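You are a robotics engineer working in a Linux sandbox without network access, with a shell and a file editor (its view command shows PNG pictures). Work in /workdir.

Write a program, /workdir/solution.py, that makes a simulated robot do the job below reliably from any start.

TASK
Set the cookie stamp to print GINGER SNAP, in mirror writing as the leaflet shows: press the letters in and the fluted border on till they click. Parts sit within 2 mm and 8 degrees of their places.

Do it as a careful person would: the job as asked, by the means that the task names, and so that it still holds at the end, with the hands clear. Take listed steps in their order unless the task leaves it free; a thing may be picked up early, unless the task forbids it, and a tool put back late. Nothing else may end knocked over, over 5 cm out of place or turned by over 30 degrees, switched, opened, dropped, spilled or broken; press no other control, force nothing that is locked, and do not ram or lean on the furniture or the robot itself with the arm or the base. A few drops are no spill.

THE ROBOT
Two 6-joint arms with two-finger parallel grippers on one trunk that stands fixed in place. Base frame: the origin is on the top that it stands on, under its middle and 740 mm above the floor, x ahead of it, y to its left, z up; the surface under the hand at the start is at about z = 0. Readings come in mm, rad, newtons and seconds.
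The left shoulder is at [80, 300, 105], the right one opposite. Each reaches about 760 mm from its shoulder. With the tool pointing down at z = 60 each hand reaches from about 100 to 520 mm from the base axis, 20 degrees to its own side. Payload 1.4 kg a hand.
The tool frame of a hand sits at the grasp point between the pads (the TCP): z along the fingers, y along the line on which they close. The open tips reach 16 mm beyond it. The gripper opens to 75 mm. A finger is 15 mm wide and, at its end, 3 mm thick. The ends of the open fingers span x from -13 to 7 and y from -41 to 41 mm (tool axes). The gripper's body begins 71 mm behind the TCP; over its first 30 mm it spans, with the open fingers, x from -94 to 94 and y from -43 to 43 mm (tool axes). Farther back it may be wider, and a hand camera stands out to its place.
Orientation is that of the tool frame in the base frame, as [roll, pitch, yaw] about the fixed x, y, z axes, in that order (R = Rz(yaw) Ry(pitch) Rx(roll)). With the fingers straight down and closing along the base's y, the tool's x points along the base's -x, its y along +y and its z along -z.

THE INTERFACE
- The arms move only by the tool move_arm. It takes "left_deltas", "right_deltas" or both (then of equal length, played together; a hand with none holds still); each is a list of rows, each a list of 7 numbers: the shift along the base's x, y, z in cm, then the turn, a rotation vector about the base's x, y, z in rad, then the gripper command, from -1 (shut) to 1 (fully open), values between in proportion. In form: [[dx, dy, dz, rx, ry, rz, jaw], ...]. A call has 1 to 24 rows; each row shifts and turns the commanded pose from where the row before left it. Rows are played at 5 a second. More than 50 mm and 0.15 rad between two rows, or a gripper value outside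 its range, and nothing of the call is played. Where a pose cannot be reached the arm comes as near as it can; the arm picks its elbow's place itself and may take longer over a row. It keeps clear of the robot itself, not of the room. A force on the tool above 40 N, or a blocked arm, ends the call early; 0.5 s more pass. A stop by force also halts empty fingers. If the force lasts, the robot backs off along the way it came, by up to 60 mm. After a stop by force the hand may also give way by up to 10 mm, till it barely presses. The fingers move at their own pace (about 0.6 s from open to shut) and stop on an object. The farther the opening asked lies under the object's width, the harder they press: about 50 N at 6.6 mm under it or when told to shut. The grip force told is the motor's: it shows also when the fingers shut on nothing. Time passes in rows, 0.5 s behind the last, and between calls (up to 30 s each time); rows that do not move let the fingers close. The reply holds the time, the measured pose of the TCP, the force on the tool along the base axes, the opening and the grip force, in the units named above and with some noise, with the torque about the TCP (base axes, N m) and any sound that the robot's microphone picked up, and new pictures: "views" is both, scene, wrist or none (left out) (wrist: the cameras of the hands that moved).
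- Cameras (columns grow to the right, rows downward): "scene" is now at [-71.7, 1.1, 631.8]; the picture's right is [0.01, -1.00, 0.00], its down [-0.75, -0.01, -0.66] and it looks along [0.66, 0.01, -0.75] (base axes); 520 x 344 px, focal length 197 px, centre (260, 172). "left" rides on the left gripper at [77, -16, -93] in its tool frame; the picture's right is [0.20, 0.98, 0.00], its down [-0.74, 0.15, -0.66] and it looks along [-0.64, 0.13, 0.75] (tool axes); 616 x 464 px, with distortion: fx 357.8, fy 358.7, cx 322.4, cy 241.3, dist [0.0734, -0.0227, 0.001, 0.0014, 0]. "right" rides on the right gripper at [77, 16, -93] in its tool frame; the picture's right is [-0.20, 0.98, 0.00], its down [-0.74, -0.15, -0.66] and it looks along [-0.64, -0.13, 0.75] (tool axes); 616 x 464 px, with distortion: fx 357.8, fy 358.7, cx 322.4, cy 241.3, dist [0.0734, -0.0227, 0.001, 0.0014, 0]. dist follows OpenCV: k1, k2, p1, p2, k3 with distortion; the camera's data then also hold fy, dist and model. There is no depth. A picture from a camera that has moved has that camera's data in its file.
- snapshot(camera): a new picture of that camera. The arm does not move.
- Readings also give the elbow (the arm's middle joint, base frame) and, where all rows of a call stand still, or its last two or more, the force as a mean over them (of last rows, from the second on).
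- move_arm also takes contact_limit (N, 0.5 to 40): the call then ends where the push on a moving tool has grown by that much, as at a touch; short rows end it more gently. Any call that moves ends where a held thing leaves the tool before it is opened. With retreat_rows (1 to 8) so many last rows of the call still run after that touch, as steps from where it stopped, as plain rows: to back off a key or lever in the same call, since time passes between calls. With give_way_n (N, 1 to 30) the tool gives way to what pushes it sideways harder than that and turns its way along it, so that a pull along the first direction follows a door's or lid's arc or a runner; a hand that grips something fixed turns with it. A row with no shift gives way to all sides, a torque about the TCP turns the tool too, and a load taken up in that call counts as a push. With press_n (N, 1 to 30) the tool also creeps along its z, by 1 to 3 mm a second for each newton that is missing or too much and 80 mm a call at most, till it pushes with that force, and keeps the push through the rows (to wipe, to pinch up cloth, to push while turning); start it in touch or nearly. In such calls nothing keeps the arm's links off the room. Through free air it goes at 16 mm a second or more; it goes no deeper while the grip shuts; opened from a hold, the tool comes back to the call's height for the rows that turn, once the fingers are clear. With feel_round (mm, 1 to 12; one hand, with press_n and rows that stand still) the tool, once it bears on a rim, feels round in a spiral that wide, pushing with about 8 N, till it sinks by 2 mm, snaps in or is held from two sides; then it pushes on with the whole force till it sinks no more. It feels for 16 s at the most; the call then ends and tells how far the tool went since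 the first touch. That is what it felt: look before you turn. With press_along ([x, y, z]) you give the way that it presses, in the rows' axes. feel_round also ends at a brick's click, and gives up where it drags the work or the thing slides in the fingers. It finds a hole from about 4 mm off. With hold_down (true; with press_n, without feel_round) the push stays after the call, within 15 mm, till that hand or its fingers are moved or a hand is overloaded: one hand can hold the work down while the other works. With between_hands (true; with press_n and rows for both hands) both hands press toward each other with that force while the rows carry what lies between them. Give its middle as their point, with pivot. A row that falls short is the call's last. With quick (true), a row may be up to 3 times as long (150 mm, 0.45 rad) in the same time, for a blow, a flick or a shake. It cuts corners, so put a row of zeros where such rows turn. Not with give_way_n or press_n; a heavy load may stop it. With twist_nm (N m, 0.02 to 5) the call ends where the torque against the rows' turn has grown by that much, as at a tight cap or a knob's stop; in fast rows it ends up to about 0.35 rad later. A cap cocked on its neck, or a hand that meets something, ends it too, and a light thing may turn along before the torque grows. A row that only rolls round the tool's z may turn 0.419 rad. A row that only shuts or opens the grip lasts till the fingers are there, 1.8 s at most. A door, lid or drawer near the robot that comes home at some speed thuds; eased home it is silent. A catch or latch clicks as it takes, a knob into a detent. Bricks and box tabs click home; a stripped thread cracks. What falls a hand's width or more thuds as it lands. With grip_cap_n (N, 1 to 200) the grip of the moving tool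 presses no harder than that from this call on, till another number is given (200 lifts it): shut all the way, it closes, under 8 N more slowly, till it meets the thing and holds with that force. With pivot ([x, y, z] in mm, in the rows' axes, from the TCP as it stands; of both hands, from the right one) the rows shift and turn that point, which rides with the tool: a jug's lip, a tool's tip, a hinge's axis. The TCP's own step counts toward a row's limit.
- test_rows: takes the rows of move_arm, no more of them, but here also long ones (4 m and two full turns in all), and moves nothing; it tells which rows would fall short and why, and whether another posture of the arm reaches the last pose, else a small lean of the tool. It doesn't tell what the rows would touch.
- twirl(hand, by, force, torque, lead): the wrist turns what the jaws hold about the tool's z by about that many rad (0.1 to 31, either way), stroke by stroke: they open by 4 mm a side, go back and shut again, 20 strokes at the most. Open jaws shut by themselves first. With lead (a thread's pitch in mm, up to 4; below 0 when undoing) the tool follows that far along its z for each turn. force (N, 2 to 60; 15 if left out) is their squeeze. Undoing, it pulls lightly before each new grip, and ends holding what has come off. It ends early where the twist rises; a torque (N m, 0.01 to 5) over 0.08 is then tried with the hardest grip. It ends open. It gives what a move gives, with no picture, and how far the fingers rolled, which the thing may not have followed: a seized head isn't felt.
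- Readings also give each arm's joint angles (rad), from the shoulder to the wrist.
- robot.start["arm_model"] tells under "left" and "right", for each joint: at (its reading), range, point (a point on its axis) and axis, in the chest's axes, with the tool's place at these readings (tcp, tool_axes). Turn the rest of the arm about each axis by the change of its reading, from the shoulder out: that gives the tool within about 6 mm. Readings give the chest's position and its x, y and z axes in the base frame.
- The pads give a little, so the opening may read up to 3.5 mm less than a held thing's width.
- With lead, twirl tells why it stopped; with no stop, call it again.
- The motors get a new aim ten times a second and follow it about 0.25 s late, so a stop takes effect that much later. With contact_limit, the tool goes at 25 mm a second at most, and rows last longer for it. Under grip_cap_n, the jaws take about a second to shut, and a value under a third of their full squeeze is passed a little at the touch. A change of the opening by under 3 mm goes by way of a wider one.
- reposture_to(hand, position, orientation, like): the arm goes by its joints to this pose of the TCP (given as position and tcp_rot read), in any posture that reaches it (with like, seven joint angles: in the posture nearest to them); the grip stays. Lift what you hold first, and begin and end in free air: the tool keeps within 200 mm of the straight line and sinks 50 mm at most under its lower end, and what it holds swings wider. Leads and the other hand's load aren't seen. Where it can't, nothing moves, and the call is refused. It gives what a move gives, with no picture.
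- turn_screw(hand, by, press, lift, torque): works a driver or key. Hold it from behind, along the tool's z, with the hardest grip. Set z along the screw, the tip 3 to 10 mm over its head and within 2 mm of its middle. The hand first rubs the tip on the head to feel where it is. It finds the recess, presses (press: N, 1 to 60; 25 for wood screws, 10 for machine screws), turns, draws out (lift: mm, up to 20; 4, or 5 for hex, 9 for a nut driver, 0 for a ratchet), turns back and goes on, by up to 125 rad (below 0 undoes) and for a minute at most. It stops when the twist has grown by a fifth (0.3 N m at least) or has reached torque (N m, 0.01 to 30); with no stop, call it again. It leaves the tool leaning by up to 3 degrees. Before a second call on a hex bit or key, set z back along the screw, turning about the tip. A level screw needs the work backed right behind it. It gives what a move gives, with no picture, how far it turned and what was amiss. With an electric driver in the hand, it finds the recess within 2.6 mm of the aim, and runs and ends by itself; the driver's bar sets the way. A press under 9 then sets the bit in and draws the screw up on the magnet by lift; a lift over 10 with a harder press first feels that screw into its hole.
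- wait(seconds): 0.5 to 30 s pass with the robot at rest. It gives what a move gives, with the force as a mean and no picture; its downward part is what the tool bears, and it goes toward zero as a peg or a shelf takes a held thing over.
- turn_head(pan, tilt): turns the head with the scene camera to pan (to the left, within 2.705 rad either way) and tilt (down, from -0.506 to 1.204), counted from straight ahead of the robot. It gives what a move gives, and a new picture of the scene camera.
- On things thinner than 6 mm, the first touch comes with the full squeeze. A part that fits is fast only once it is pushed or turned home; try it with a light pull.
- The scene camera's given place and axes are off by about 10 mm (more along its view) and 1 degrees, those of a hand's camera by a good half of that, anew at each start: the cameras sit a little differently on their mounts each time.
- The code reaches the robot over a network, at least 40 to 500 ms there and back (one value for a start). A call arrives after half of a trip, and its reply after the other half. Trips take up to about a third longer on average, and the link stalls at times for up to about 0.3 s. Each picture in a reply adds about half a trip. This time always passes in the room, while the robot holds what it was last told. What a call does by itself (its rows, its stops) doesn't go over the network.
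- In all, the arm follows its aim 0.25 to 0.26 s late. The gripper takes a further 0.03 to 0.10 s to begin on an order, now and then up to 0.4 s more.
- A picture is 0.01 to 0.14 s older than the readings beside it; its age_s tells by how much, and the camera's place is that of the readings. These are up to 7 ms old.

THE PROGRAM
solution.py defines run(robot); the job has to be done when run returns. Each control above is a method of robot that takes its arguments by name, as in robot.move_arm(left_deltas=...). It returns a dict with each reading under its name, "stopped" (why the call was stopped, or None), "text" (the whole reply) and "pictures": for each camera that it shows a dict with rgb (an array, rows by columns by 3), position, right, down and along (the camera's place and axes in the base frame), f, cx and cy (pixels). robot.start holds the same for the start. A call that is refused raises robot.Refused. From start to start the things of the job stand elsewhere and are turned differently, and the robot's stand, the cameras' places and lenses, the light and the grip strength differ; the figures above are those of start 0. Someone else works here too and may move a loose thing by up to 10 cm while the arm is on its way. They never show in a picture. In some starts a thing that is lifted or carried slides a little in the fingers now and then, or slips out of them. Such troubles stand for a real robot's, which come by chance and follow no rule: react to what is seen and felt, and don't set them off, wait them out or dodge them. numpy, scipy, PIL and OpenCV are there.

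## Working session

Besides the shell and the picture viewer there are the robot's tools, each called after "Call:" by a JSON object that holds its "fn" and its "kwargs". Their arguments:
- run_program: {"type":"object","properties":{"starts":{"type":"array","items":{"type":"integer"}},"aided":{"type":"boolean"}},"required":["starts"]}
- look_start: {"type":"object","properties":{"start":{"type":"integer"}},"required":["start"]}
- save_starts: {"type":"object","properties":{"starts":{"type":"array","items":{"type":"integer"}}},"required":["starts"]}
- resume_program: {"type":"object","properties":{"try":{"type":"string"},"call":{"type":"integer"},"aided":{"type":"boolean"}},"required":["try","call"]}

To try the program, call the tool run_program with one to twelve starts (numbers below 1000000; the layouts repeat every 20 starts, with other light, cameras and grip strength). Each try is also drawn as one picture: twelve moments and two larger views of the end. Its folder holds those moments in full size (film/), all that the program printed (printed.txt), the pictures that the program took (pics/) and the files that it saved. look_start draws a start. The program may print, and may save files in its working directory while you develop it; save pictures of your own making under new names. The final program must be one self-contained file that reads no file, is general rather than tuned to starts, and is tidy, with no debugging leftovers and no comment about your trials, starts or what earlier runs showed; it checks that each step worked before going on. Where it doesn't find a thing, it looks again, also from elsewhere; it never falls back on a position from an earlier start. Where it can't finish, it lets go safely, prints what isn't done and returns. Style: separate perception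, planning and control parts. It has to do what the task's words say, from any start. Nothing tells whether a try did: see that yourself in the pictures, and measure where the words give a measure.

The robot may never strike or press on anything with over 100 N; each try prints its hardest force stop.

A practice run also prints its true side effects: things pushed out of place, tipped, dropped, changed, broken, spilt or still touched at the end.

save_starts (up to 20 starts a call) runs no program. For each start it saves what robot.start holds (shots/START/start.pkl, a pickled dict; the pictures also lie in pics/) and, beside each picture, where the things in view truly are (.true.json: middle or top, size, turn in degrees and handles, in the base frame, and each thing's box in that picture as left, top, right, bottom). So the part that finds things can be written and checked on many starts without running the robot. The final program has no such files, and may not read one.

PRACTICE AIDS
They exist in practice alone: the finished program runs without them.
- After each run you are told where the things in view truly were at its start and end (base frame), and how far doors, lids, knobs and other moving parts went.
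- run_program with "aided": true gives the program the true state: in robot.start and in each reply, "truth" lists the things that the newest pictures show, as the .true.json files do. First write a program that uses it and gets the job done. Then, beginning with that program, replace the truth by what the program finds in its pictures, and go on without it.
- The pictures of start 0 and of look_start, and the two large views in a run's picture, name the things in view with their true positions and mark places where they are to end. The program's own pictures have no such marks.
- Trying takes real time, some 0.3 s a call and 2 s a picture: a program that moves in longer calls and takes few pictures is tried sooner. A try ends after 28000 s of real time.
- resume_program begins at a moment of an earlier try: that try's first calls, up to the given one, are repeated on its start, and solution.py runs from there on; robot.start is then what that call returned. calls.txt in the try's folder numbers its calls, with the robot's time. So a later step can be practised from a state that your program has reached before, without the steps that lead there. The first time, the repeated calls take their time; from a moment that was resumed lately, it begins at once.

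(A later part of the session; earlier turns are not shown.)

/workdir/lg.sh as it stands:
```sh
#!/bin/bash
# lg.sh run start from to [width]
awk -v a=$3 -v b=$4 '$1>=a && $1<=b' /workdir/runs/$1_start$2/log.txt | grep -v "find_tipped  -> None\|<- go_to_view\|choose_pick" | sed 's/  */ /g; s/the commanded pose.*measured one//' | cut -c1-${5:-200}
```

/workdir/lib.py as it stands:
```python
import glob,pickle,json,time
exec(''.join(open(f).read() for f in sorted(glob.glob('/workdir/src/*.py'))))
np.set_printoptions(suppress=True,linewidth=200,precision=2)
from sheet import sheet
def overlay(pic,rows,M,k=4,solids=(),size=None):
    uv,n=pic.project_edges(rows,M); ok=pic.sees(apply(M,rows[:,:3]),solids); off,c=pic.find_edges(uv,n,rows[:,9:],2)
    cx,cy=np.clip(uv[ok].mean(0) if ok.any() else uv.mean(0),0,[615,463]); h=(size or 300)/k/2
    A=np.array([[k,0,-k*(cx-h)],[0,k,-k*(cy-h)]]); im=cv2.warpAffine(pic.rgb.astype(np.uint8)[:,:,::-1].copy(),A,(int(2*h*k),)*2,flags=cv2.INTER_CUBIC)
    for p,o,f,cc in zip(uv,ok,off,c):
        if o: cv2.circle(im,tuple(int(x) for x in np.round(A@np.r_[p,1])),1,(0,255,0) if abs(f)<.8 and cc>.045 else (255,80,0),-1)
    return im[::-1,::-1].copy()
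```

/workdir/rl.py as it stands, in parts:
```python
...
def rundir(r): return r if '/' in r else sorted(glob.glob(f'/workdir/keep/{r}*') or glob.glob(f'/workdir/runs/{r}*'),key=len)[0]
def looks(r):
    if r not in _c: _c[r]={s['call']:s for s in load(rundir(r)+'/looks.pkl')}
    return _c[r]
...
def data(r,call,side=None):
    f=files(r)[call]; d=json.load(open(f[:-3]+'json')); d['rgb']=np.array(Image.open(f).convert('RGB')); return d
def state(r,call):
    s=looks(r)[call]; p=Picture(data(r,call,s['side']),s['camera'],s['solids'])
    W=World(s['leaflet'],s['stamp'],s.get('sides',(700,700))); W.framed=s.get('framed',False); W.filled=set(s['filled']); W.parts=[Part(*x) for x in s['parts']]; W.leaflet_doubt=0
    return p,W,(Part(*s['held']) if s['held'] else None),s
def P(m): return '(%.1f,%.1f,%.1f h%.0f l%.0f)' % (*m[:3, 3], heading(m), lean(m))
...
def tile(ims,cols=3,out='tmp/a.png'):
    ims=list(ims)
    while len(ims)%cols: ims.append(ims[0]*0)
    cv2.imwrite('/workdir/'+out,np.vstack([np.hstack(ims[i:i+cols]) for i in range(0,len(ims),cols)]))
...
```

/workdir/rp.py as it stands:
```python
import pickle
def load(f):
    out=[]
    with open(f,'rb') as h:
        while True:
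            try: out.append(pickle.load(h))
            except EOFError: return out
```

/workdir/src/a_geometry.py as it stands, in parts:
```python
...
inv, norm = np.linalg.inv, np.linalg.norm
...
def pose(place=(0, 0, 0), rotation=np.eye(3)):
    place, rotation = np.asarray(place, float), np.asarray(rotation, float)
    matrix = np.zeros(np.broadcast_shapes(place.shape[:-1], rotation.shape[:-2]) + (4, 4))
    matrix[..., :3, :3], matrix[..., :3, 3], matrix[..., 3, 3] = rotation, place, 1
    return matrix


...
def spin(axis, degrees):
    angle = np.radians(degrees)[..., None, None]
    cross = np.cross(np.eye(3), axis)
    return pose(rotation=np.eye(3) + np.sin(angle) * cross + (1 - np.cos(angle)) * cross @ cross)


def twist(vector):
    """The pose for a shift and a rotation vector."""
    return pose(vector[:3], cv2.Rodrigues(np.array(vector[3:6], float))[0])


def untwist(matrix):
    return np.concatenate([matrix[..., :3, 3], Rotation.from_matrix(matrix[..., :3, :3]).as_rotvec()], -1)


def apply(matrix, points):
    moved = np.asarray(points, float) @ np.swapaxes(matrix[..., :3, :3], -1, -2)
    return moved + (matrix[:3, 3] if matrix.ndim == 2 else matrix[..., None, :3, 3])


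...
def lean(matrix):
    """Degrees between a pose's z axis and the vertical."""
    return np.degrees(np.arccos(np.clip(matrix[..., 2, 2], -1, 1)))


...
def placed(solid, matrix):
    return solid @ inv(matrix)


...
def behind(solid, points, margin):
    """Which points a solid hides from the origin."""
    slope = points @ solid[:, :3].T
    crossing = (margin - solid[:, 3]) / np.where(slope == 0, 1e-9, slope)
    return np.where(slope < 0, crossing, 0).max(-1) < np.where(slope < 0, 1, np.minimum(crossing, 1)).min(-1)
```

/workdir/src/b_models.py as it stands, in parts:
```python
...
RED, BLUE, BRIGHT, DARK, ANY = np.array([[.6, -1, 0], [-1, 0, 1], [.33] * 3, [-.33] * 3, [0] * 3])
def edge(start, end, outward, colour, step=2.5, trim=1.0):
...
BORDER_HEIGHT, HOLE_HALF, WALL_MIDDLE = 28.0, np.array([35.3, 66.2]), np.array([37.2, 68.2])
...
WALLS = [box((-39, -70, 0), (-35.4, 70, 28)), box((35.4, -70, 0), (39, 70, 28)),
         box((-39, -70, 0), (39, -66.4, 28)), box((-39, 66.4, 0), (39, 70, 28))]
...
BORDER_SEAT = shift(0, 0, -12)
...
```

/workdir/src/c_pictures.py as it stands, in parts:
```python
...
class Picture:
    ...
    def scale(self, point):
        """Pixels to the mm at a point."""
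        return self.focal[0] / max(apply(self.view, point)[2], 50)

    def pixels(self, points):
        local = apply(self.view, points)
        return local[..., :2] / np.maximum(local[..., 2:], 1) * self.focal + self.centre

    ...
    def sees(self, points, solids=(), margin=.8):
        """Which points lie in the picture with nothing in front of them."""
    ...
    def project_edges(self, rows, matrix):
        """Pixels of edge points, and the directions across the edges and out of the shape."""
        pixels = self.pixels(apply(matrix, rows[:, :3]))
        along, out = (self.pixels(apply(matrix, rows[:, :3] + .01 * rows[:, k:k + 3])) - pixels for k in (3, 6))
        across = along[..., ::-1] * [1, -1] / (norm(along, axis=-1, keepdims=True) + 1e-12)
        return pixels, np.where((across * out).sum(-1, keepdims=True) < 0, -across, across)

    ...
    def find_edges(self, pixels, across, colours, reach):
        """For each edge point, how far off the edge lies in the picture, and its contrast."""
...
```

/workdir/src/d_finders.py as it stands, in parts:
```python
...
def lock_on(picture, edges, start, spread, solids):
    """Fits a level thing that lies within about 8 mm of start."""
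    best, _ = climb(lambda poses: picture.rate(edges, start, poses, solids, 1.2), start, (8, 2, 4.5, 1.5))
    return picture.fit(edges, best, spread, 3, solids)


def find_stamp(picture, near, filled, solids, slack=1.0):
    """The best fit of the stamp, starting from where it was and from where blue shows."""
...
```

View /workdir/tmp/a.png

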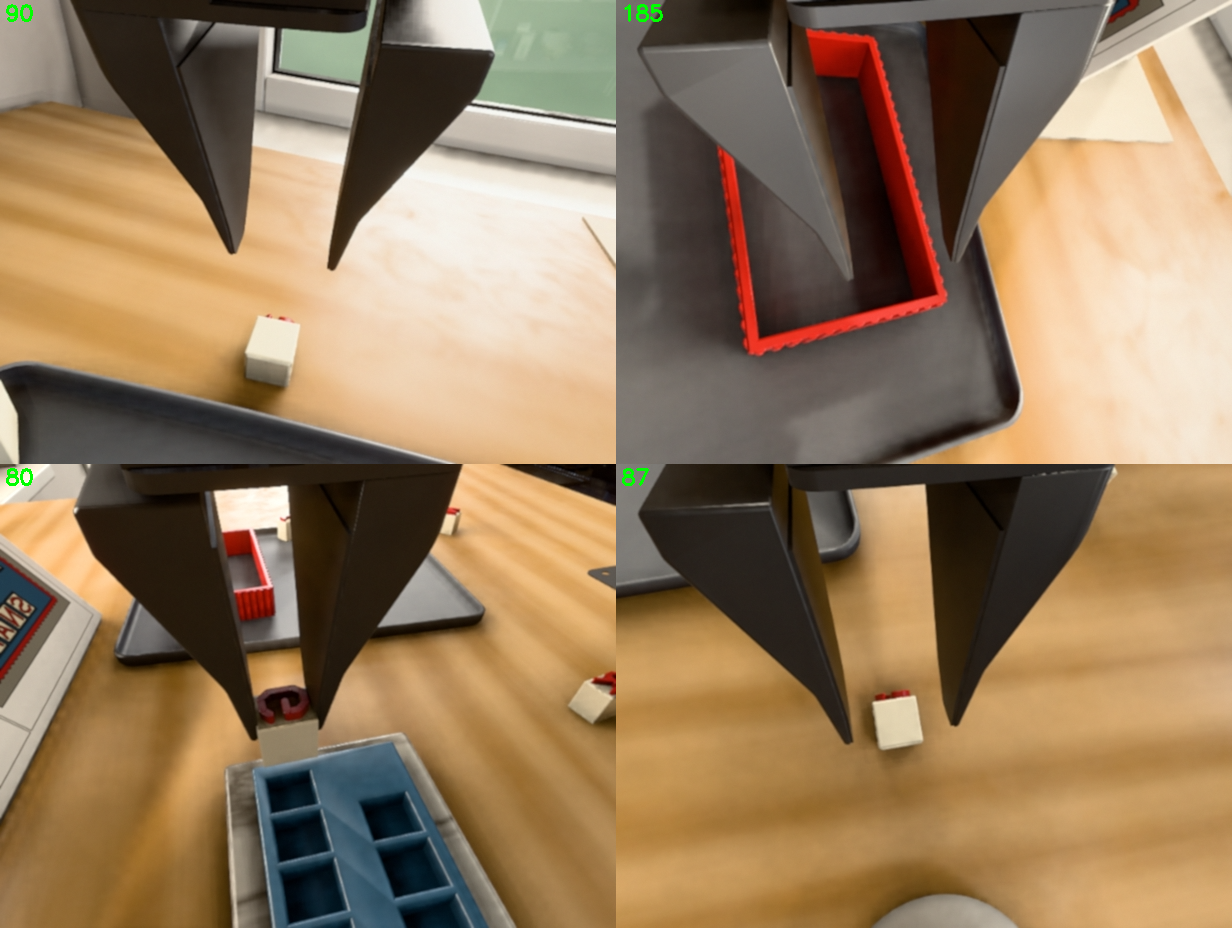

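```bash
cd /workdir; cat > bt.py <<'E'
from rl import *
def show(r,a=0,b=9999):
    L=looks(r); R={x[2]['_call']:x for x in load(rundir(r)+'/replies.pkl')[1:]}
    st=None; print(r)
    for c,s in L.items():
        t=[t for t in s['truth'] if 'stamp block' in t['name']]; st=t[0] if t else st
        if a<=c<=b and s['held'] and s['held'][0]=='border':
            bo=[t for t in s['truth'] if 'fluted' in t['name']]
            if not bo: continue
            bo=bo[0]; d=np.array(bo['centre'])-st['centre']; loc=inv(s['stamp']@BORDER_SEAT)@s['held'][1]
            if d[2]<50 and norm(d[:2])<20: print(c,s['side'][0],'true',d[:2],'h %.0f'%(d[2]-19),'yaw %.0f'%((bo['yaw']-st['yaw']+90)%180-90),'| est',(apply(loc,[0,0,14])-[0,0,14]).round(1),np.degrees(untwist(loc@spin(Z,180*(loc[0,0]<0)))[3:]).round(1), 'stamp l%.1f'%lean(s['stamp']),'PUSH' if 'press_n' in R.get(c+1,[0,{}])[1] else '')
if __name__=='__main__':
    for r in sys.argv[1:]: show(r)
E
python bt.py 016_start3 016_start12 016_start15 016_start5 016_start17; ./lg.sh 016 3 405 447 200 | grep -v "<- \|hear\|push"
```

```text
016_start3
428 r true [-2.  1.] h 22 yaw 1 | est [ 0.2  1.  16.7] [ 0.4 -0.3  0.4] stamp l0.3 
431 r true [ 0. -1.] h 4 yaw 0 | est [ 4.7 -2.8  1.4] [ 3.7  0.1 -0.3] stamp l0.3 PUSH
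433 r true [ 0. -1.] h 5 yaw 0 | est [ 1.1 -0.8  1.6] [ 3.8  0.4 -0. ] stamp l0.3 
443 r true [-5.  3.] h 22 yaw 1 | est [-0.5  1.4 14.2] [ 0.4 -0.4  0.3] stamp l0.2 
446 r true [ 0. -5.] h 7 yaw 0 | est [ 7.2 -7.6 -2.7] [ 3.7 -1.9 -1.8] stamp l0.1 
456 r true [-4.  1.] h 21 yaw 0 | est [ 0.9  0.  13.1] [-0.2 -0.5 -0. ] stamp l0.9 
459 r true [ 0. -1.] h 2 yaw 0 | est [ 7.  -3.6 -7.6] [ 1.1 -1.9 -0.5] stamp l0.3 
469 r true [-5.  2.] h 22 yaw 0 | est [ 0.4 -0.8 13.8] [-0.  -0.4 -0.3] stamp l1.0 
472 r true [0. 0.] h 2 yaw 1 | est [ 3.4 -0.3 -7.2] [-0.3 -2.1 -0.1] stamp l0.3 
482 r true [-4.  2.] h 23 yaw 0 | est [ 1.  -0.3 14.5] [ 0.2 -0.3 -0.2] stamp l0.8 PUSH
484 r true [0. 4.] h 12 yaw -1 | est [4.4 3.4 2.3] [ 0.1 -2.1 -1.5] stamp l0.2 
513 l true [1. 0.] h 29 yaw 1 | est [ 1.9 -0.3 27.1] [ 0.  -0.2  0.6] stamp l0.7 
517 l true [ 0. -1.] h 19 yaw 1 | est [ 1.4 -1.  15.9] [-0.1 -0.1  0.2] stamp l0.2 
016_start12
543 r true [ 0. -1.] h 18 yaw 0 | est [-0.4 -0.3 14.9] [-0.2 -0.2  0.1] stamp l0.1 PUSH
016_start15
455 r true [-3.  0.] h 30 yaw 0 | est [ 0.9 -1.1 25.9] [-0.1 -0.2 -0.2] stamp l0.4 
459 r true [-1.  0.] h 21 yaw 0 | est [ 0.9  0.6 15.2] [0.5 0.1 0.2] stamp l0.5 
016_start5
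497 r true [1. 1.] h 30 yaw 0 | est [ 2.1  1.7 29. ] [ 0.3 -0.4 -0.4] stamp l1.0 
501 r true [-2.  1.] h 19 yaw 0 | est [ 0.2  0.6 15.5] [ 0.6 -0.4  0.1] stamp l2.3 PUSH
016_start17
345 r true [-2.  0.] h 18 yaw 0 | est [ 0.3 -0.4 14.9] [-0.  -0.1  0. ] stamp l0.3 PUSH
 406 700 SEE#406 st(420.2,45.7,36.1 h-1 l0) | known b 0.8s
 406 700 in_seat 9
 406 700 check_socket -> 0.28
 406 700 view_stamp 
 406 700 go_to_view 
 408 706 SEE#408 st(421.6,47.1,34.8 h-1 l1) | known b 0.8s
 408 706 in_seat 0
 408 706 check_socket -> -0.26
 408 706 in_seat 1
 408 706 check_socket -> 0.12
 408 706 in_seat 2
 408 706 check_socket -> -0.10
 408 706 in_seat 3
 408 706 check_socket -> -0.57
 408 706 in_seat 4
 408 706 check_socket -> 0.24
 408 706 in_seat 5
 408 706 check_socket -> -0.73
 408 706 in_seat 6
 408 706 check_socket -> -0.70
 408 706 in_seat 7
 408 706 check_socket -> 0.33
 408 706 in_seat 8
 408 706 check_socket -> -0.59
 408 706 in_seat 9
 408 706 check_socket -> -0.88
 408 706 install border (0.0,0.0,-12.0 h0 l0) border
 408 706 pick_up Pick 2.2 right border(393.7,-244.9,4.1 h7 l2) (392.5,-314.3,18.8 tilt10)
 411 713 SEE#411 nostamp bo(384,-240|0.0)!!17 | known b 0.5s
 412 715 settle (384.5,-308.7,43.0 tilt9) err [1.4 1.4 0.4] n 1 True
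 413 717 settle (384.5,-308.7,23.0 tilt9) err [0.6 0.1 0.7] n 1 True
 414 717 SEE#414 nostamp bo(386,-239|0.0)!!15 | known b 0.6s
 415 718 settle (385.7,-308.1,20.7 tilt9) err [0.6 0.7 0.2] n 1 True
 416 718 SEE#416 nostamp bo(386,-239|0.0) | known b 0.6s
 419 723 SEE#419 nostamp | known | held border(385.5,-239.5,56.2 h8 l2) True grip[ 12.6 -67.9 -30.6 0. -9.9 0.3] 0.6s
 419 723 choose_put -> Put -1.0 False (0.0,0.0,-12.0 h0 l0)
 419 723 insert (0.0,0.0,-12.0 h0 l0) border
 419 723 line_up [33 28] [23 19 15]
 421 726 SEE#421 st(410.0,51.4,34.6 h-1 l0)!!15 | known | held border(420.9,47.6,64.7 h-1 l1) True grip[ 12.9 -67.7 -31. -0.1 -9.7 0.2] 0.5s
 423 729 lower (33, 28) err [0.5 0. 0.3] True
 424 729 SEE#424 st(407.9,53.4,36.3 h-1 l0)!!17 | known | held border(410.7,52.5,51.3 h-1 l0) True grip[ 12.8 -67.8 -30.8 -0.1 -9.8 0.3] 0.5s
 427 733 lower (23, 19, 15) err [0.9 1.9 0.2] True
 428 733 SEE#428 st(407.1,53.2,35.1 h-1 l0)!!18 | known | held border(408.2,54.5,41.0 h-0 l1) True grip[ 13.1 -67.7 -31.1 0.3 -9.8 0.6] 0.5s
 429 734 lower [13.5] err [2.1 0.4 0.2] True
 430 754 ** move_arm ['it sank and bears again, or is held from two sides; the comm'] ([411.6, -11.5, 53.7], [2.3, 2.4, 4.5], 2.4) 3
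 431 754 SEE#431 st(410.0,51.3,34.7 h-1 l0) | known | held border(411.7,51.2,24.5 h-1 l3) True grip[ 12.1 -68. -29.8 0.2 -8.9 0.6] 0.7s
 431 754 offset -> [1.73 6.42]
 432 756 ** move_arm [] ([411.3, -11.3, 52.7], [2.5, 0.8, 9.9], 2.4) 10
 433 756 SEE#433 st(409.3,51.4,34.0 h-1 l0)!!16 | known | held border(411.0,51.4,24.3 h-1 l4) True grip[ 12.2 -68. -29.9 0.3 -8.9 0.7] 0.6s
 433 756 offset -> [1.67 7.35]
 433 756 TROUBLE it does not go in
 434 759 choose_put -> Put 2.4 False (0.0,0.0,-12.0 h0 l0)
 434 759 insert (0.0,0.0,-12.0 h0 l0) border
 434 759 line_up [33 28] [23 19 15]
 436 760 SEE#436 st(407.9,53.0,34.8 h-1 l0)!!17 | known | held border(414.3,47.3,60.1 h-1 l3) True grip[ 13.8 -67. -35.2 0.3 -6.2 0.6] 0.6s
 438 763 lower (33, 28) err [3.8 1.5 1. ] True
 439 763 SEE#439 st(407.9,54.1,36.7 h-0 l0)!!18 | known | held border(405.6,52.2,49.5 h-1 l1) True grip[ 13.8 -67. -35.1 0.3 -6.3 0.6] 0.8s
 442 766 lower (23, 19, 15) err [1.4 0.9 0.5] True
 443 766 SEE#443 st(407.4,53.4,36.6 h-0 l0)!!18 | known | held border(407.6,55.6,38.9 h-0 l1) True grip[ 14.1 -66.8 -35.5 0.2 -5.9 0.5] 0.6s
 444 768 lower [13.5] err [2.3 1.3 0.6] True
 445 787 ** move_arm ['it sank and bears again, or is held from two sides; the comm'] ([411.3, -15.0, 54.6], [-3.7, -1.6, -2.4], 2.4) 3
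 446 787 SEE#446 st(409.3,51.4,35.2 h-1 l0)!!16 | known | held border(415.1,46.5,22.0 h-2 l4) True grip[ 13.5 -67.1 -34.6 -0.7 -5. -0. ] 0.6s
 446 787 offset -> [7.46 4.53]
 446 787 TROUBLE it does not go in
 447 790 choose_put -> Put 3.8 False (0.0,0.0,-12.0 h0 l0)
 447 790 insert (0.0,0.0,-12.0 h0 l0) border
 447 790 line_up [33 28] [23 19 15]
```

```bash
cd /workdir; cat > bv.py <<'E'
from rl import *
def ov(p,items,k=1.6):
    im=cv2.resize(p.rgb.astype(np.uint8)[:,:,::-1].copy(),None,fx=k,fy=k,interpolation=cv2.INTER_CUBIC)
    for edges,M,solids,col in items:
        rows=edges(apply(inv(M),p.eye)); uv,n=p.project_edges(rows,M); ok=p.sees(apply(M,rows[:,:3]),solids); off,c=p.find_edges(uv,n,rows[:,9:],2)
        for q,o,f,cc in zip(uv,ok,off,c):
            if o: cv2.circle(im,tuple(int(x) for x in np.round((q+.5)*k-.5)),2,col if abs(f)<.8 and cc>.045 else (255,80,0),-1)
    return im[::-1,::-1].copy()
if __name__=='__main__':
    r=sys.argv[1]; ims=[]
    for c in map(int,sys.argv[2:]):
        p,W,h,s=state(r,c); p.solids=p.solids[:5]
        fit=find_stamp(p,W.stamp,W.filled,h.solids())
        im=ov(p,[(border_edges,h.pose,(),(0,255,0)),(partial(stamp_edges,filled=W.filled),fit.pose,h.solids(),(0,255,255))],1.5); cv2.putText(im,str(c),(5,20),0,.7,(0,255,0),2); ims.append(im)
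    tile(ims,2)
E
python bv.py 016_start3 419 428 456 459
```

```text
(no output)
```

View /workdir/tmp/a.png

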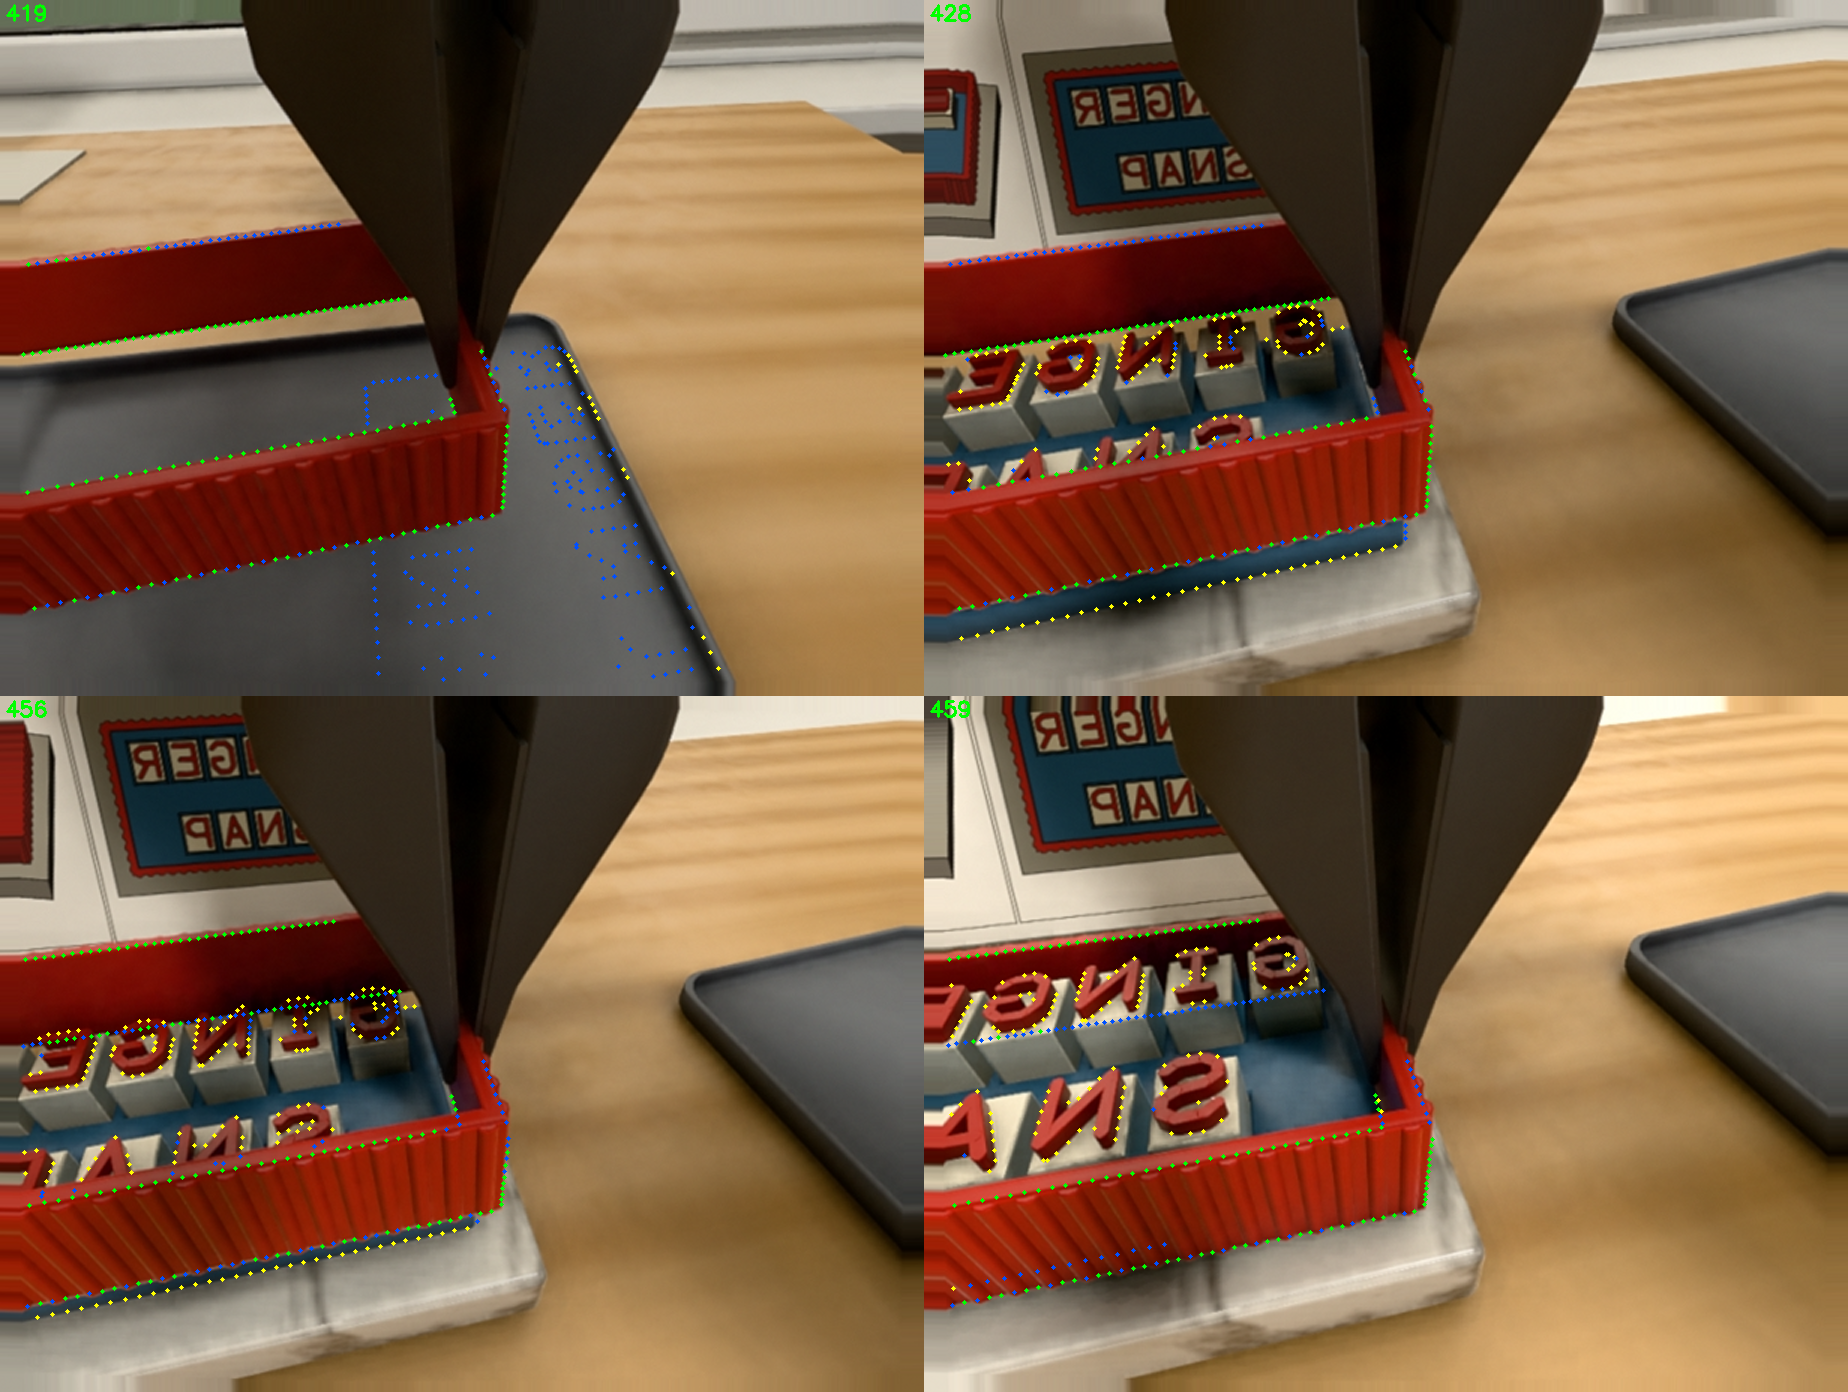

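```bash
cd /workdir; python - <<'E'
from rl import *
L=looks('016_start3'); print([t for t in L[428]['truth'] if 'fluted' in t['name'] or 'stamp b' in t['name']])
def crop(r,c,x,y,w=150,h=110,k=4):
    im=np.ascontiguousarray(data(r,c)['rgb'][::-1,::-1,::-1]); im=cv2.resize(im[y:y+h,x:x+w],None,fx=k,fy=k,interpolation=cv2.INTER_CUBIC); return (255*(im/255.)**.75).astype(np.uint8)
tile([crop('016_start3',419,210,250),crop('016_start3',419,120,130),crop('016_start17',345,210,240),crop('016_start17',345,100,120),crop('016_start16',185,100,270),crop('016_start12',543,210,240)],2)
E
```

```text
[{'name': 'cookie stamp block', 'centre': [425.0, 51.0, 17.0], 'size': [160.0, 100.0, 34.0], 'yaw': -91.0, 'tilt': 0, 'foot_top_z': [0.0, 34.0]}, {'name': 'fluted border', 'centre': [423.0, 52.0, 58.0], 'size': [140.0, 78.0, 28.0], 'yaw': -90.0, 'tilt': 1, 'foot_top_z': [43.0, 73.0]}]
```

View /workdir/tmp/a.png

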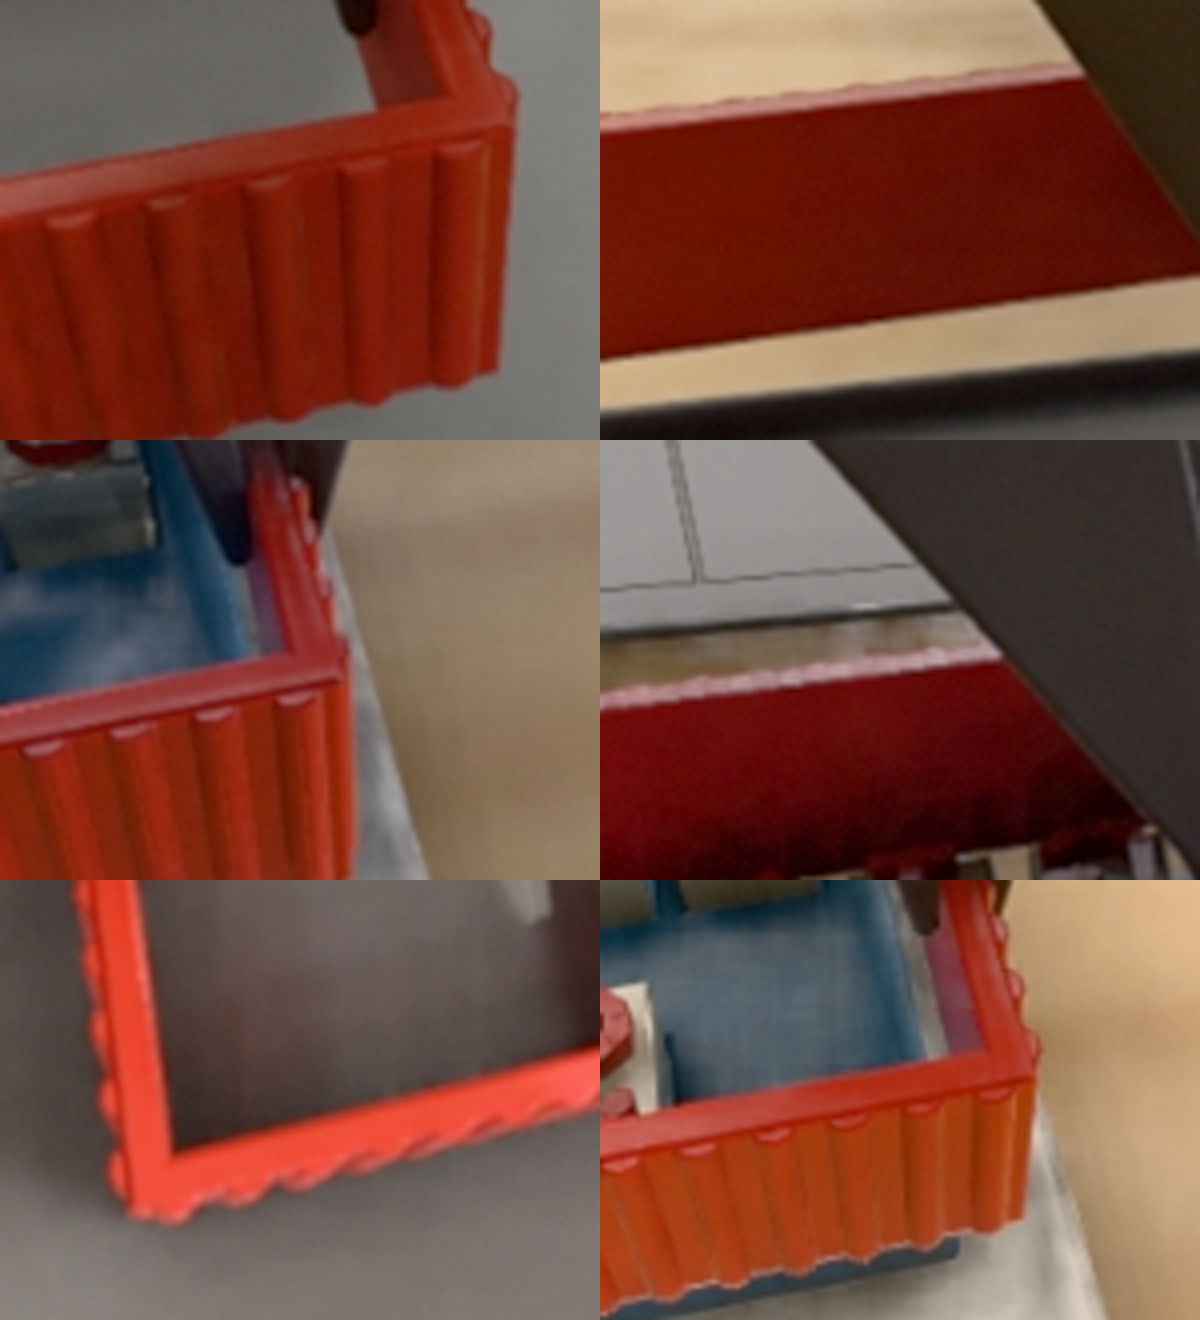

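```bash
cd /workdir; cat > bc.py <<'E'
from rl import *
# shape: ox oy(top outer) bx by zb(bottom outer) hx hy ze  cx cy
def model(q,eye,classes='ABCDEF'):
    ox,oy,bx,by,zb,hx,hy,ze,cx,cy=q; rows=[];cl=[]
    def add(c,*a):
        if c in classes: e=edge(*a); rows.append(e); cl.extend([c]*len(e))
    for ax,out in ((0,X),(0,-X),(1,Y),(1,-Y)):
        run=np.abs(np.cross(Z,out)); n=lambda h,z,k:(out*h[ax]-run*k+z*Z,out*h[ax]+run*k+z*Z)
        ko=(68,37)[ax]; ki=(65,34)[ax]; d=eye@out
        if d>(ox,oy)[ax]+2: add('B',*n((bx,by),zb,ko),out-Z,RED,2.3,1)
        if d<(ox,oy)[ax]: add('A',*n((ox,oy),28,ko),out+Z,RED,2.3,1)
        if d>(hx,hy)[ax]: add('D',*n((hx,hy),28,ki),-out+Z,RED,2.3,1)
        if d<(hx,hy)[ax]-15: add('E',*n((hx,hy),ze,ki),-out-Z,RED,2.3,1); add('F',*n((hx,hy),28,ki),out+Z,ANY,2.3,1)
    for sx in (1,-1):
        for sy in (1,-1):
            if (eye[0]*sx>39)!=(eye[1]*sy>70): add('C',(sx*cx,sy*cy,2),(sx*cx,sy*cy,26),(sx,sy,0),RED,2.3,1)
    return np.vstack(rows),np.array(cl)
def vis(rows,cl,eye):
    ok=np.ones(len(rows),bool)
    for w in WALLS: ok&=~behind(placed(w,pose(-eye)),rows[:,:3]-eye,-.9)
    thr=eye+(rows[:,:3]-eye)*(28-eye[2])/(rows[:,2:3]-eye[2]); ok&=(cl!='E')|(np.abs(thr[:,:2])<HOLE_HALF-1.5).all(1)
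    thr=eye+(rows[:,:3]-eye)*(4-eye[2])/(rows[:,2:3]-eye[2]); ok&=(cl!='D')|(np.abs(thr[:,:2])<HOLE_HALF-.5).all(1)
    return ok
if __name__=='__main__':
    V=[]
    for r in ['016_start3','016_start12','016_start15','016_start5','016_start17','016_start16']:
        n=0
        for c,s in looks(r).items():
            b=[m for nm,m in s['parts'] if nm=='border']
            if not b or s['held'] or s['framed']: continue
            if norm(s['camera'][:3,3]-b[0][:3,3])>260: continue
            p=state(r,c)[0]; f=lock_on(p,border_edges,b[0],(6,6,3,1.5,1.5,4),())
            if f.share>.7 and f.count>170 and n<12: V.append([r,c,p,f.pose]); n+=1
    print(len(V))
    q=np.array([39,70,39.5,70.5,0,35.3,66.2,4,39,70.])
    for it in range(5):
        M=[]
        for v in V:
            p,m=v[2:]; eye=apply(inv(m),p.eye); rows,cl=model(q,eye); ok=vis(rows,cl,eye)&p.sees(apply(m,rows[:,:3]))
            uv,n=p.project_edges(rows,m); off,c=p.find_edges(uv,n,rows[:,9:],3 if it<1 else 2); ok&=c>.045
            M.append((eye,ok,uv+n*off[:,None],n,cl))
        def res(x,split=False):
            out=[]
            for i,(v,(eye,ok,t,n,cl)) in enumerate(zip(V,M)):
                rows=R0[i]+np.tensordot(x[:10]-q,D[i],1); e=((t-v[2].pixels(apply(v[3]@twist(x[10+6*i:16+6*i]*[1,1,1,.01,.01,.01]),rows)))*n).sum(1)
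                out.append((e/v[2].scale(v[3][:3,3]),ok,cl) if split else e[ok])
            return out if split else np.r_[np.concatenate(out),(x[[5,6]]-[35.3,66.2])*[0,300]]
        R0=[model(q,m[0])[0][:,:3] for m in M]; D=[np.array([(model(q+1e-6*e,m[0])[0][:,:3]-r0)/1e-6 for e in np.eye(10)]) for m,r0 in zip(M,R0)]
        x=np.r_[q,np.zeros(6*len(V))]
        from scipy.sparse import lil_matrix
        S=lil_matrix((len(res(x)),len(x))); S[:,:10]=1; k=0
        for i,m in enumerate(M): S[k:k+m[1].sum(),10+6*i:16+6*i]=1; k+=m[1].sum()
        x=least_squares(res,x,loss='cauchy',f_scale=.5,jac_sparsity=S,max_nfev=25).x
        o=res(x,True); q=x[:10]
        for i,v in enumerate(V): v[3]=v[3]@twist(x[10+6*i:16+6*i]*[1,1,1,.01,.01,.01])
        print(q,' '.join('%s %.2f/%.2f'%(c,np.median(e),np.median(np.abs(e))) for c in 'ABCDEF' for e in [np.concatenate([a[k&(cl==c)] for a,k,cl in o])]))
    print('z',np.round([v[3][2,3] for v in V],0))
E
time python bc.py
```

```text
30
[39.81 71.02 39.57 70.82  0.77 35.84 66.6   3.06 39.18 70.49] A -0.04/0.31 B 0.02/0.20 C 0.07/0.21 D 0.02/0.13 E 0.05/0.15 F 0.28/0.32
[40.06 71.07 39.68 71.03  0.67 35.94 66.75  2.54 39.19 70.61] A -0.02/0.23 B 0.00/0.21 C 0.05/0.23 D -0.03/0.13 E 0.02/0.14 F 0.07/0.14
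[40.07 71.1  39.66 71.1   0.57 35.93 66.82  2.38 39.16 70.64] A -0.00/0.24 B 0.01/0.21 C 0.06/0.24 D -0.04/0.13 E 0.00/0.13 F 0.04/0.12
[40.08 71.1  39.65 71.13  0.54 35.92 66.85  2.35 39.14 70.68] A -0.01/0.24 B 0.00/0.21 C 0.05/0.25 D -0.03/0.12 E 0.01/0.13 F 0.02/0.11
[40.08 71.11 39.65 71.15  0.57 35.91 66.86  2.32 39.12 70.71] A -0.01/0.23 B -0.01/0.21 C 0.04/0.25 D -0.03/0.12 E 0.02/0.12 F 0.02/0.11
z [ 5.  4.  6. -0.  0.  4.  4.  2.  2.  4.  5.  3.  5.  3.  5.  5.  5.  1.  4.  6.  4.  6.  5.  5.  5.  5.  5.  5.  5.  6.]
real	0m23.840s
user	0m23.228s
sys	0m0.544s
```

```bash
cd /workdir; cat ed.py; cat > bh.py <<'E'
from rl import *
import bc
Q=np.array([39.8,70.6,39.4,70.6,.75,35.6,66.4,2.5,38.9,70.2])
def mk(classes,dropA=False):
    def edges(eye):
        rows,cl=bc.model(Q,eye,classes); ok=bc.vis(rows,cl,eye)
        if dropA: d=eye-rows[:,:3]; ok&=(cl!='A')|(d[:,2]/norm(d,axis=1)>.6)
        return rows[ok]
    return edges
def cases():
  for r in ['016_start3','016_start12','016_start15','016_start5','016_start17']:
    st=None
    for c,s in looks(r).items():
        t=[t for t in s['truth'] if 'stamp block' in t['name']]; st=t[0] if t else st
        if s['held'] and s['held'][0]=='border':
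            bo=[t for t in s['truth'] if 'fluted' in t['name']]
            if not bo: continue
            bo=bo[0]; d=np.array(bo['centre'])-st['centre']-[0,0,19]
            if d[2]<50 and norm(d[:2])<20: yield r,c,d,bo['tilt']
if __name__=='__main__':
  for r,c,d,tilt in cases():
    p,W,h,s=state(r,c); p.solids=p.solids[:5]; out=''
    st=find_stamp(p,W.stamp,W.filled,h.solids())
    for e in (border_edges,mk('ABCDEF'),mk('BCDEF')):
        m=h.pose
        for _ in range(3): f=p.fit(e,m,(4,4,4,3,3,3),2.5); m=f.pose
        loc=inv(st.pose@BORDER_SEAT)@m; out+=' | %5.1f %5.1f %5.1f l%.1f %.2f'%(*(apply(loc,[0,0,14])-[0,0,14]-d),lean(loc),f.share)
    print(r[4:],c,s['side'][0],d,tilt,out,'st',P(st.pose))
E
python bh.py
```

```text
def sub(f,a,b,n=1):
    s=open(f).read(); assert s.count(a)>=1,(f,a); assert n==0 or s.count(a)==n,(f,a,s.count(a)); open(f,'w').write(s.replace(a,b))
def between(f,a,b,new):
    s=open(f).read(); assert s.count(a)==1,(a,s.count(a)); i=s.index(a); j=s.index(b,i+len(a)) if b else len(s); open(f,'w').write(s[:i]+new+s[j:])
A,B,C,D,E,F,G=['/workdir/src/'+x+'.py' for x in 'a_geometry b_models c_pictures d_finders e_world f_planning g_control'.split()]
start3 421 r [ 8. -4. 46.] 1  |   2.9   0.1  -4.1 l0.6 0.79 |   1.3   0.4  -1.3 l1.4 0.54 |   0.1   0.9   0.0 l1.8 0.65 st (410.0,51.4,34.6 h-1 l0)
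start3 424 r [ 0. -1. 31.] 1  |   2.7   0.2  -3.8 l0.5 0.69 |   0.6   0.6  -0.7 l1.3 0.63 |   0.3   0.7  -0.4 l1.3 0.74 st (407.9,53.4,36.3 h-1 l0)
start3 428 r [-2.  1. 22.] 1  |   1.4   0.8  -2.6 l0.9 0.66 |   0.5   0.6  -0.6 l1.3 0.77 |   0.5   0.6  -0.6 l1.5 0.73 st (407.1,53.2,35.1 h-1 l0)
start3 431 r [ 0. -1.  4.] 4  |   1.8   0.1  -2.2 l3.5 0.65 |   1.0  -0.1  -0.3 l3.7 0.67 |   1.0  -0.1  -0.2 l3.7 0.67 st (410.0,51.3,34.7 h-1 l0)
start3 433 r [ 0. -1.  5.] 4  |   1.7   0.1  -2.7 l4.0 0.67 |   1.1  -0.2  -1.0 l3.9 0.67 |   1.1  -0.2  -0.9 l3.9 0.71 st (409.3,51.4,34.0 h-1 l0)
start3 436 r [ 1. -5. 44.] 1  |   4.9  -0.8  -6.8 l2.9 0.84 |   4.7  -1.3  -5.6 l3.6 0.73 |   4.5  -1.1  -5.3 l3.6 0.66 st (407.9,53.0,34.8 h-1 l0)
start3 439 r [-6. -1. 33.] 3  |   3.7  -0.9  -8.3 l0.6 0.83 |   2.5  -0.7  -5.2 l2.2 0.54 |   3.9  -1.3  -7.3 l0.6 0.70 st (407.9,54.1,36.7 h-0 l0)
start3 443 r [-5.  3. 22.] 3  |   5.3  -1.0  -8.0 l0.6 0.78 |   3.4  -0.8  -4.1 l1.7 0.50 |   4.0  -1.0  -5.3 l1.3 0.51 st (407.4,53.4,36.6 h-0 l0)
start3 446 r [ 0. -5.  7.] 5  |   4.5  -0.5  -6.5 l5.4 0.58 |   3.8  -0.8  -4.7 l5.7 0.61 |   3.6  -0.8  -4.2 l5.8 0.64 st (409.3,51.4,35.2 h-1 l0)
start3 452 r [-3.  0. 36.] 3  |   3.5  -0.9  -8.1 l0.9 0.84 |   2.2  -0.8  -5.1 l3.0 0.53 |   3.3  -1.2  -6.8 l1.6 0.68 st (408.1,53.6,36.9 h-1 l1)
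start3 456 r [-4.  1. 21.] 3  |   5.6  -0.7  -8.0 l0.4 0.74 |   3.5  -0.3  -3.8 l0.7 0.50 |   4.0  -0.5  -4.8 l0.6 0.51 st (407.8,53.2,36.8 h-0 l0)
start3 459 r [ 0. -1.  2.] 2  |   3.3  -0.5  -4.7 l3.2 0.66 |   2.9  -0.7  -3.3 l3.5 0.71 |   3.1  -0.7  -3.6 l3.3 0.67 st (409.9,51.4,34.9 h-1 l0)
start3 465 r [-3.  1. 35.] 3  |   3.8  -0.5  -8.2 l0.9 0.83 |   2.5  -0.3  -5.2 l3.0 0.54 |   3.6  -0.8  -6.8 l1.6 0.69 st (408.1,53.9,36.9 h-1 l1)
start3 469 r [-5.  2. 22.] 4  |   3.3  -0.5  -5.9 l0.3 0.73 |   2.7  -0.7  -4.2 l0.5 0.62 |   1.8  -0.4  -3.0 l0.6 0.68 st (409.8,52.0,36.4 h-1 l0)
start3 472 r [0. 0. 2.] 1  |   2.5  -0.4  -3.9 l3.9 0.61 |   2.7  -1.2  -3.3 l3.4 0.67 |   2.7  -1.1  -3.3 l3.4 0.72 st (408.5,53.0,34.6 h-1 l0)
start3 478 r [-2.  1. 34.] 2  |   3.7  -0.8  -7.1 l0.9 0.82 |   2.3  -0.7  -4.1 l2.9 0.54 |   3.6  -1.2  -5.9 l1.6 0.68 st (408.3,53.2,36.9 h-1 l1)
start3 482 r [-4.  2. 23.] 3  |   4.2  -1.0  -8.4 l0.6 0.75 |   2.8  -0.9  -4.8 l0.9 0.51 |   3.8  -1.3  -6.8 l0.7 0.60 st (409.4,51.9,36.8 h-1 l0)
start3 484 r [ 0.  4. 12.] 1  |   5.0  -0.7  -6.4 l3.3 0.69 |   4.1  -0.8  -4.3 l4.0 0.54 |   4.1  -0.7  -4.2 l4.0 0.66 st (408.1,52.1,35.2 h-1 l0)
start3 504 l [-10.   8.  48.] 0  |   0.3 -19.5  -2.5 l0.8 0.89 |  -0.3 -19.4  -0.3 l1.0 0.88 |  -0.9 -19.6   0.4 l1.0 0.85 st (419.8,67.1,35.2 h-1 l1)
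start3 510 l [ 0.  0. 45.] 1  |   0.7   0.3  -2.7 l0.6 0.86 |  -0.0   0.4  -0.4 l0.7 0.88 |  -0.5   0.2   0.2 l0.7 0.87 st (418.6,46.5,35.5 h-1 l1)
start3 513 l [ 1.  0. 29.] 0  |   0.7  -0.2  -2.1 l0.4 0.86 |   0.0  -0.1   0.2 l0.1 0.87 |  -0.4  -0.2   0.7 l0.3 0.88 st (419.1,46.3,35.6 h-1 l0)
start3 517 l [ 0. -1. 19.] 1  |   1.3  -0.0  -2.8 l0.1 0.82 |   0.6   0.2  -0.6 l0.5 0.86 |   0.5   0.2  -0.5 l0.4 0.87 st (419.1,46.4,35.2 h-1 l0)
start12 536 r [ 0.  2. 46.] 1  |   0.3   0.1  -3.2 l1.3 0.89 |  -0.6  -0.1  -0.8 l1.2 0.85 |  -1.1   0.1  -0.2 l1.3 0.87 st (361.9,-87.8,35.8 h-0 l0)
start12 539 r [ 3. -1. 32.] 1  |  -0.6   0.4  -2.3 l0.2 0.68 |  -1.8   0.5   0.6 l0.5 0.85 |  -1.6   0.5   0.3 l0.5 0.88 st (361.6,-87.7,34.5 h0 l0)
start12 543 r [ 0. -1. 18.] 1  |   0.9   0.3  -3.2 l0.1 0.76 |  -0.0   0.3  -0.8 l0.2 0.79 |  -0.3   0.3  -0.4 l0.2 0.78 st (360.6,-87.5,34.5 h0 l0)
start15 452 r [-15.  -2.  48.] 1  |   2.9  -0.2  -4.0 l0.6 0.82 |   0.2   0.3   0.1 l1.1 0.73 |   0.8   0.1  -0.6 l1.0 0.70 st (407.7,37.0,35.4 h-1 l0)
start15 455 r [-3.  0. 30.] 1  |   3.5  -1.1  -4.5 l0.7 0.84 |   0.5  -0.5  -0.2 l1.1 0.70 |   1.2  -0.8  -1.0 l1.1 0.65 st (408.0,37.1,35.8 h-1 l1)
start15 459 r [-1.  0. 21.] 1  |   3.2   0.1  -5.7 l0.6 0.73 |   2.0   0.2  -3.0 l1.0 0.49 |   0.7   0.5  -1.2 l1.1 0.63 st (406.7,37.6,35.7 h-0 l0)
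start5 494 r [-2.  2. 45.] 0  |   1.1   0.9  -2.1 l1.7 0.81 |   0.1   0.8  -0.0 l1.1 0.91 |   0.1   0.9   0.1 l1.1 0.90 st (355.8,-109.9,34.2 h-0 l1)
start5 497 r [ 1.  1. 30.] 2  |   1.3   0.0  -2.8 l3.4 0.85 |   0.5  -0.1  -1.1 l4.1 0.89 |   0.3   0.1  -0.8 l4.1 0.87 st (354.1,-109.1,36.2 h-0 l2)
start5 501 r [-2.  1. 19.] 1  |   2.8  -1.3  -4.6 l3.0 0.62 |   1.1  -0.4  -0.7 l1.6 0.77 |   1.2  -0.4  -0.7 l1.6 0.90 st (355.0,-109.1,35.7 h-0 l1)
start17 338 r [10.  0. 47.] 0  |   2.6  -0.3  -3.3 l0.3 0.61 |  -0.2  -0.1   1.1 l0.4 0.75 |  -0.2   0.0   1.1 l0.6 0.81 st (392.4,37.0,34.6 h-1 l0)
start17 341 r [ 1. -1. 31.] 1  |   2.1  -0.9  -4.1 l0.9 0.71 |  -0.2  -0.7  -0.7 l1.3 0.83 |  -0.2  -0.6  -0.6 l1.5 0.85 st (390.5,38.7,35.8 h-1 l0)
start17 345 r [-2.  0. 18.] 1  |   3.6  -0.3  -4.9 l0.9 0.60 |   1.5  -0.3  -0.9 l0.1 0.53 |   0.4   0.0   0.5 l0.5 0.66 st (390.4,38.6,35.9 h-1 l1)
```

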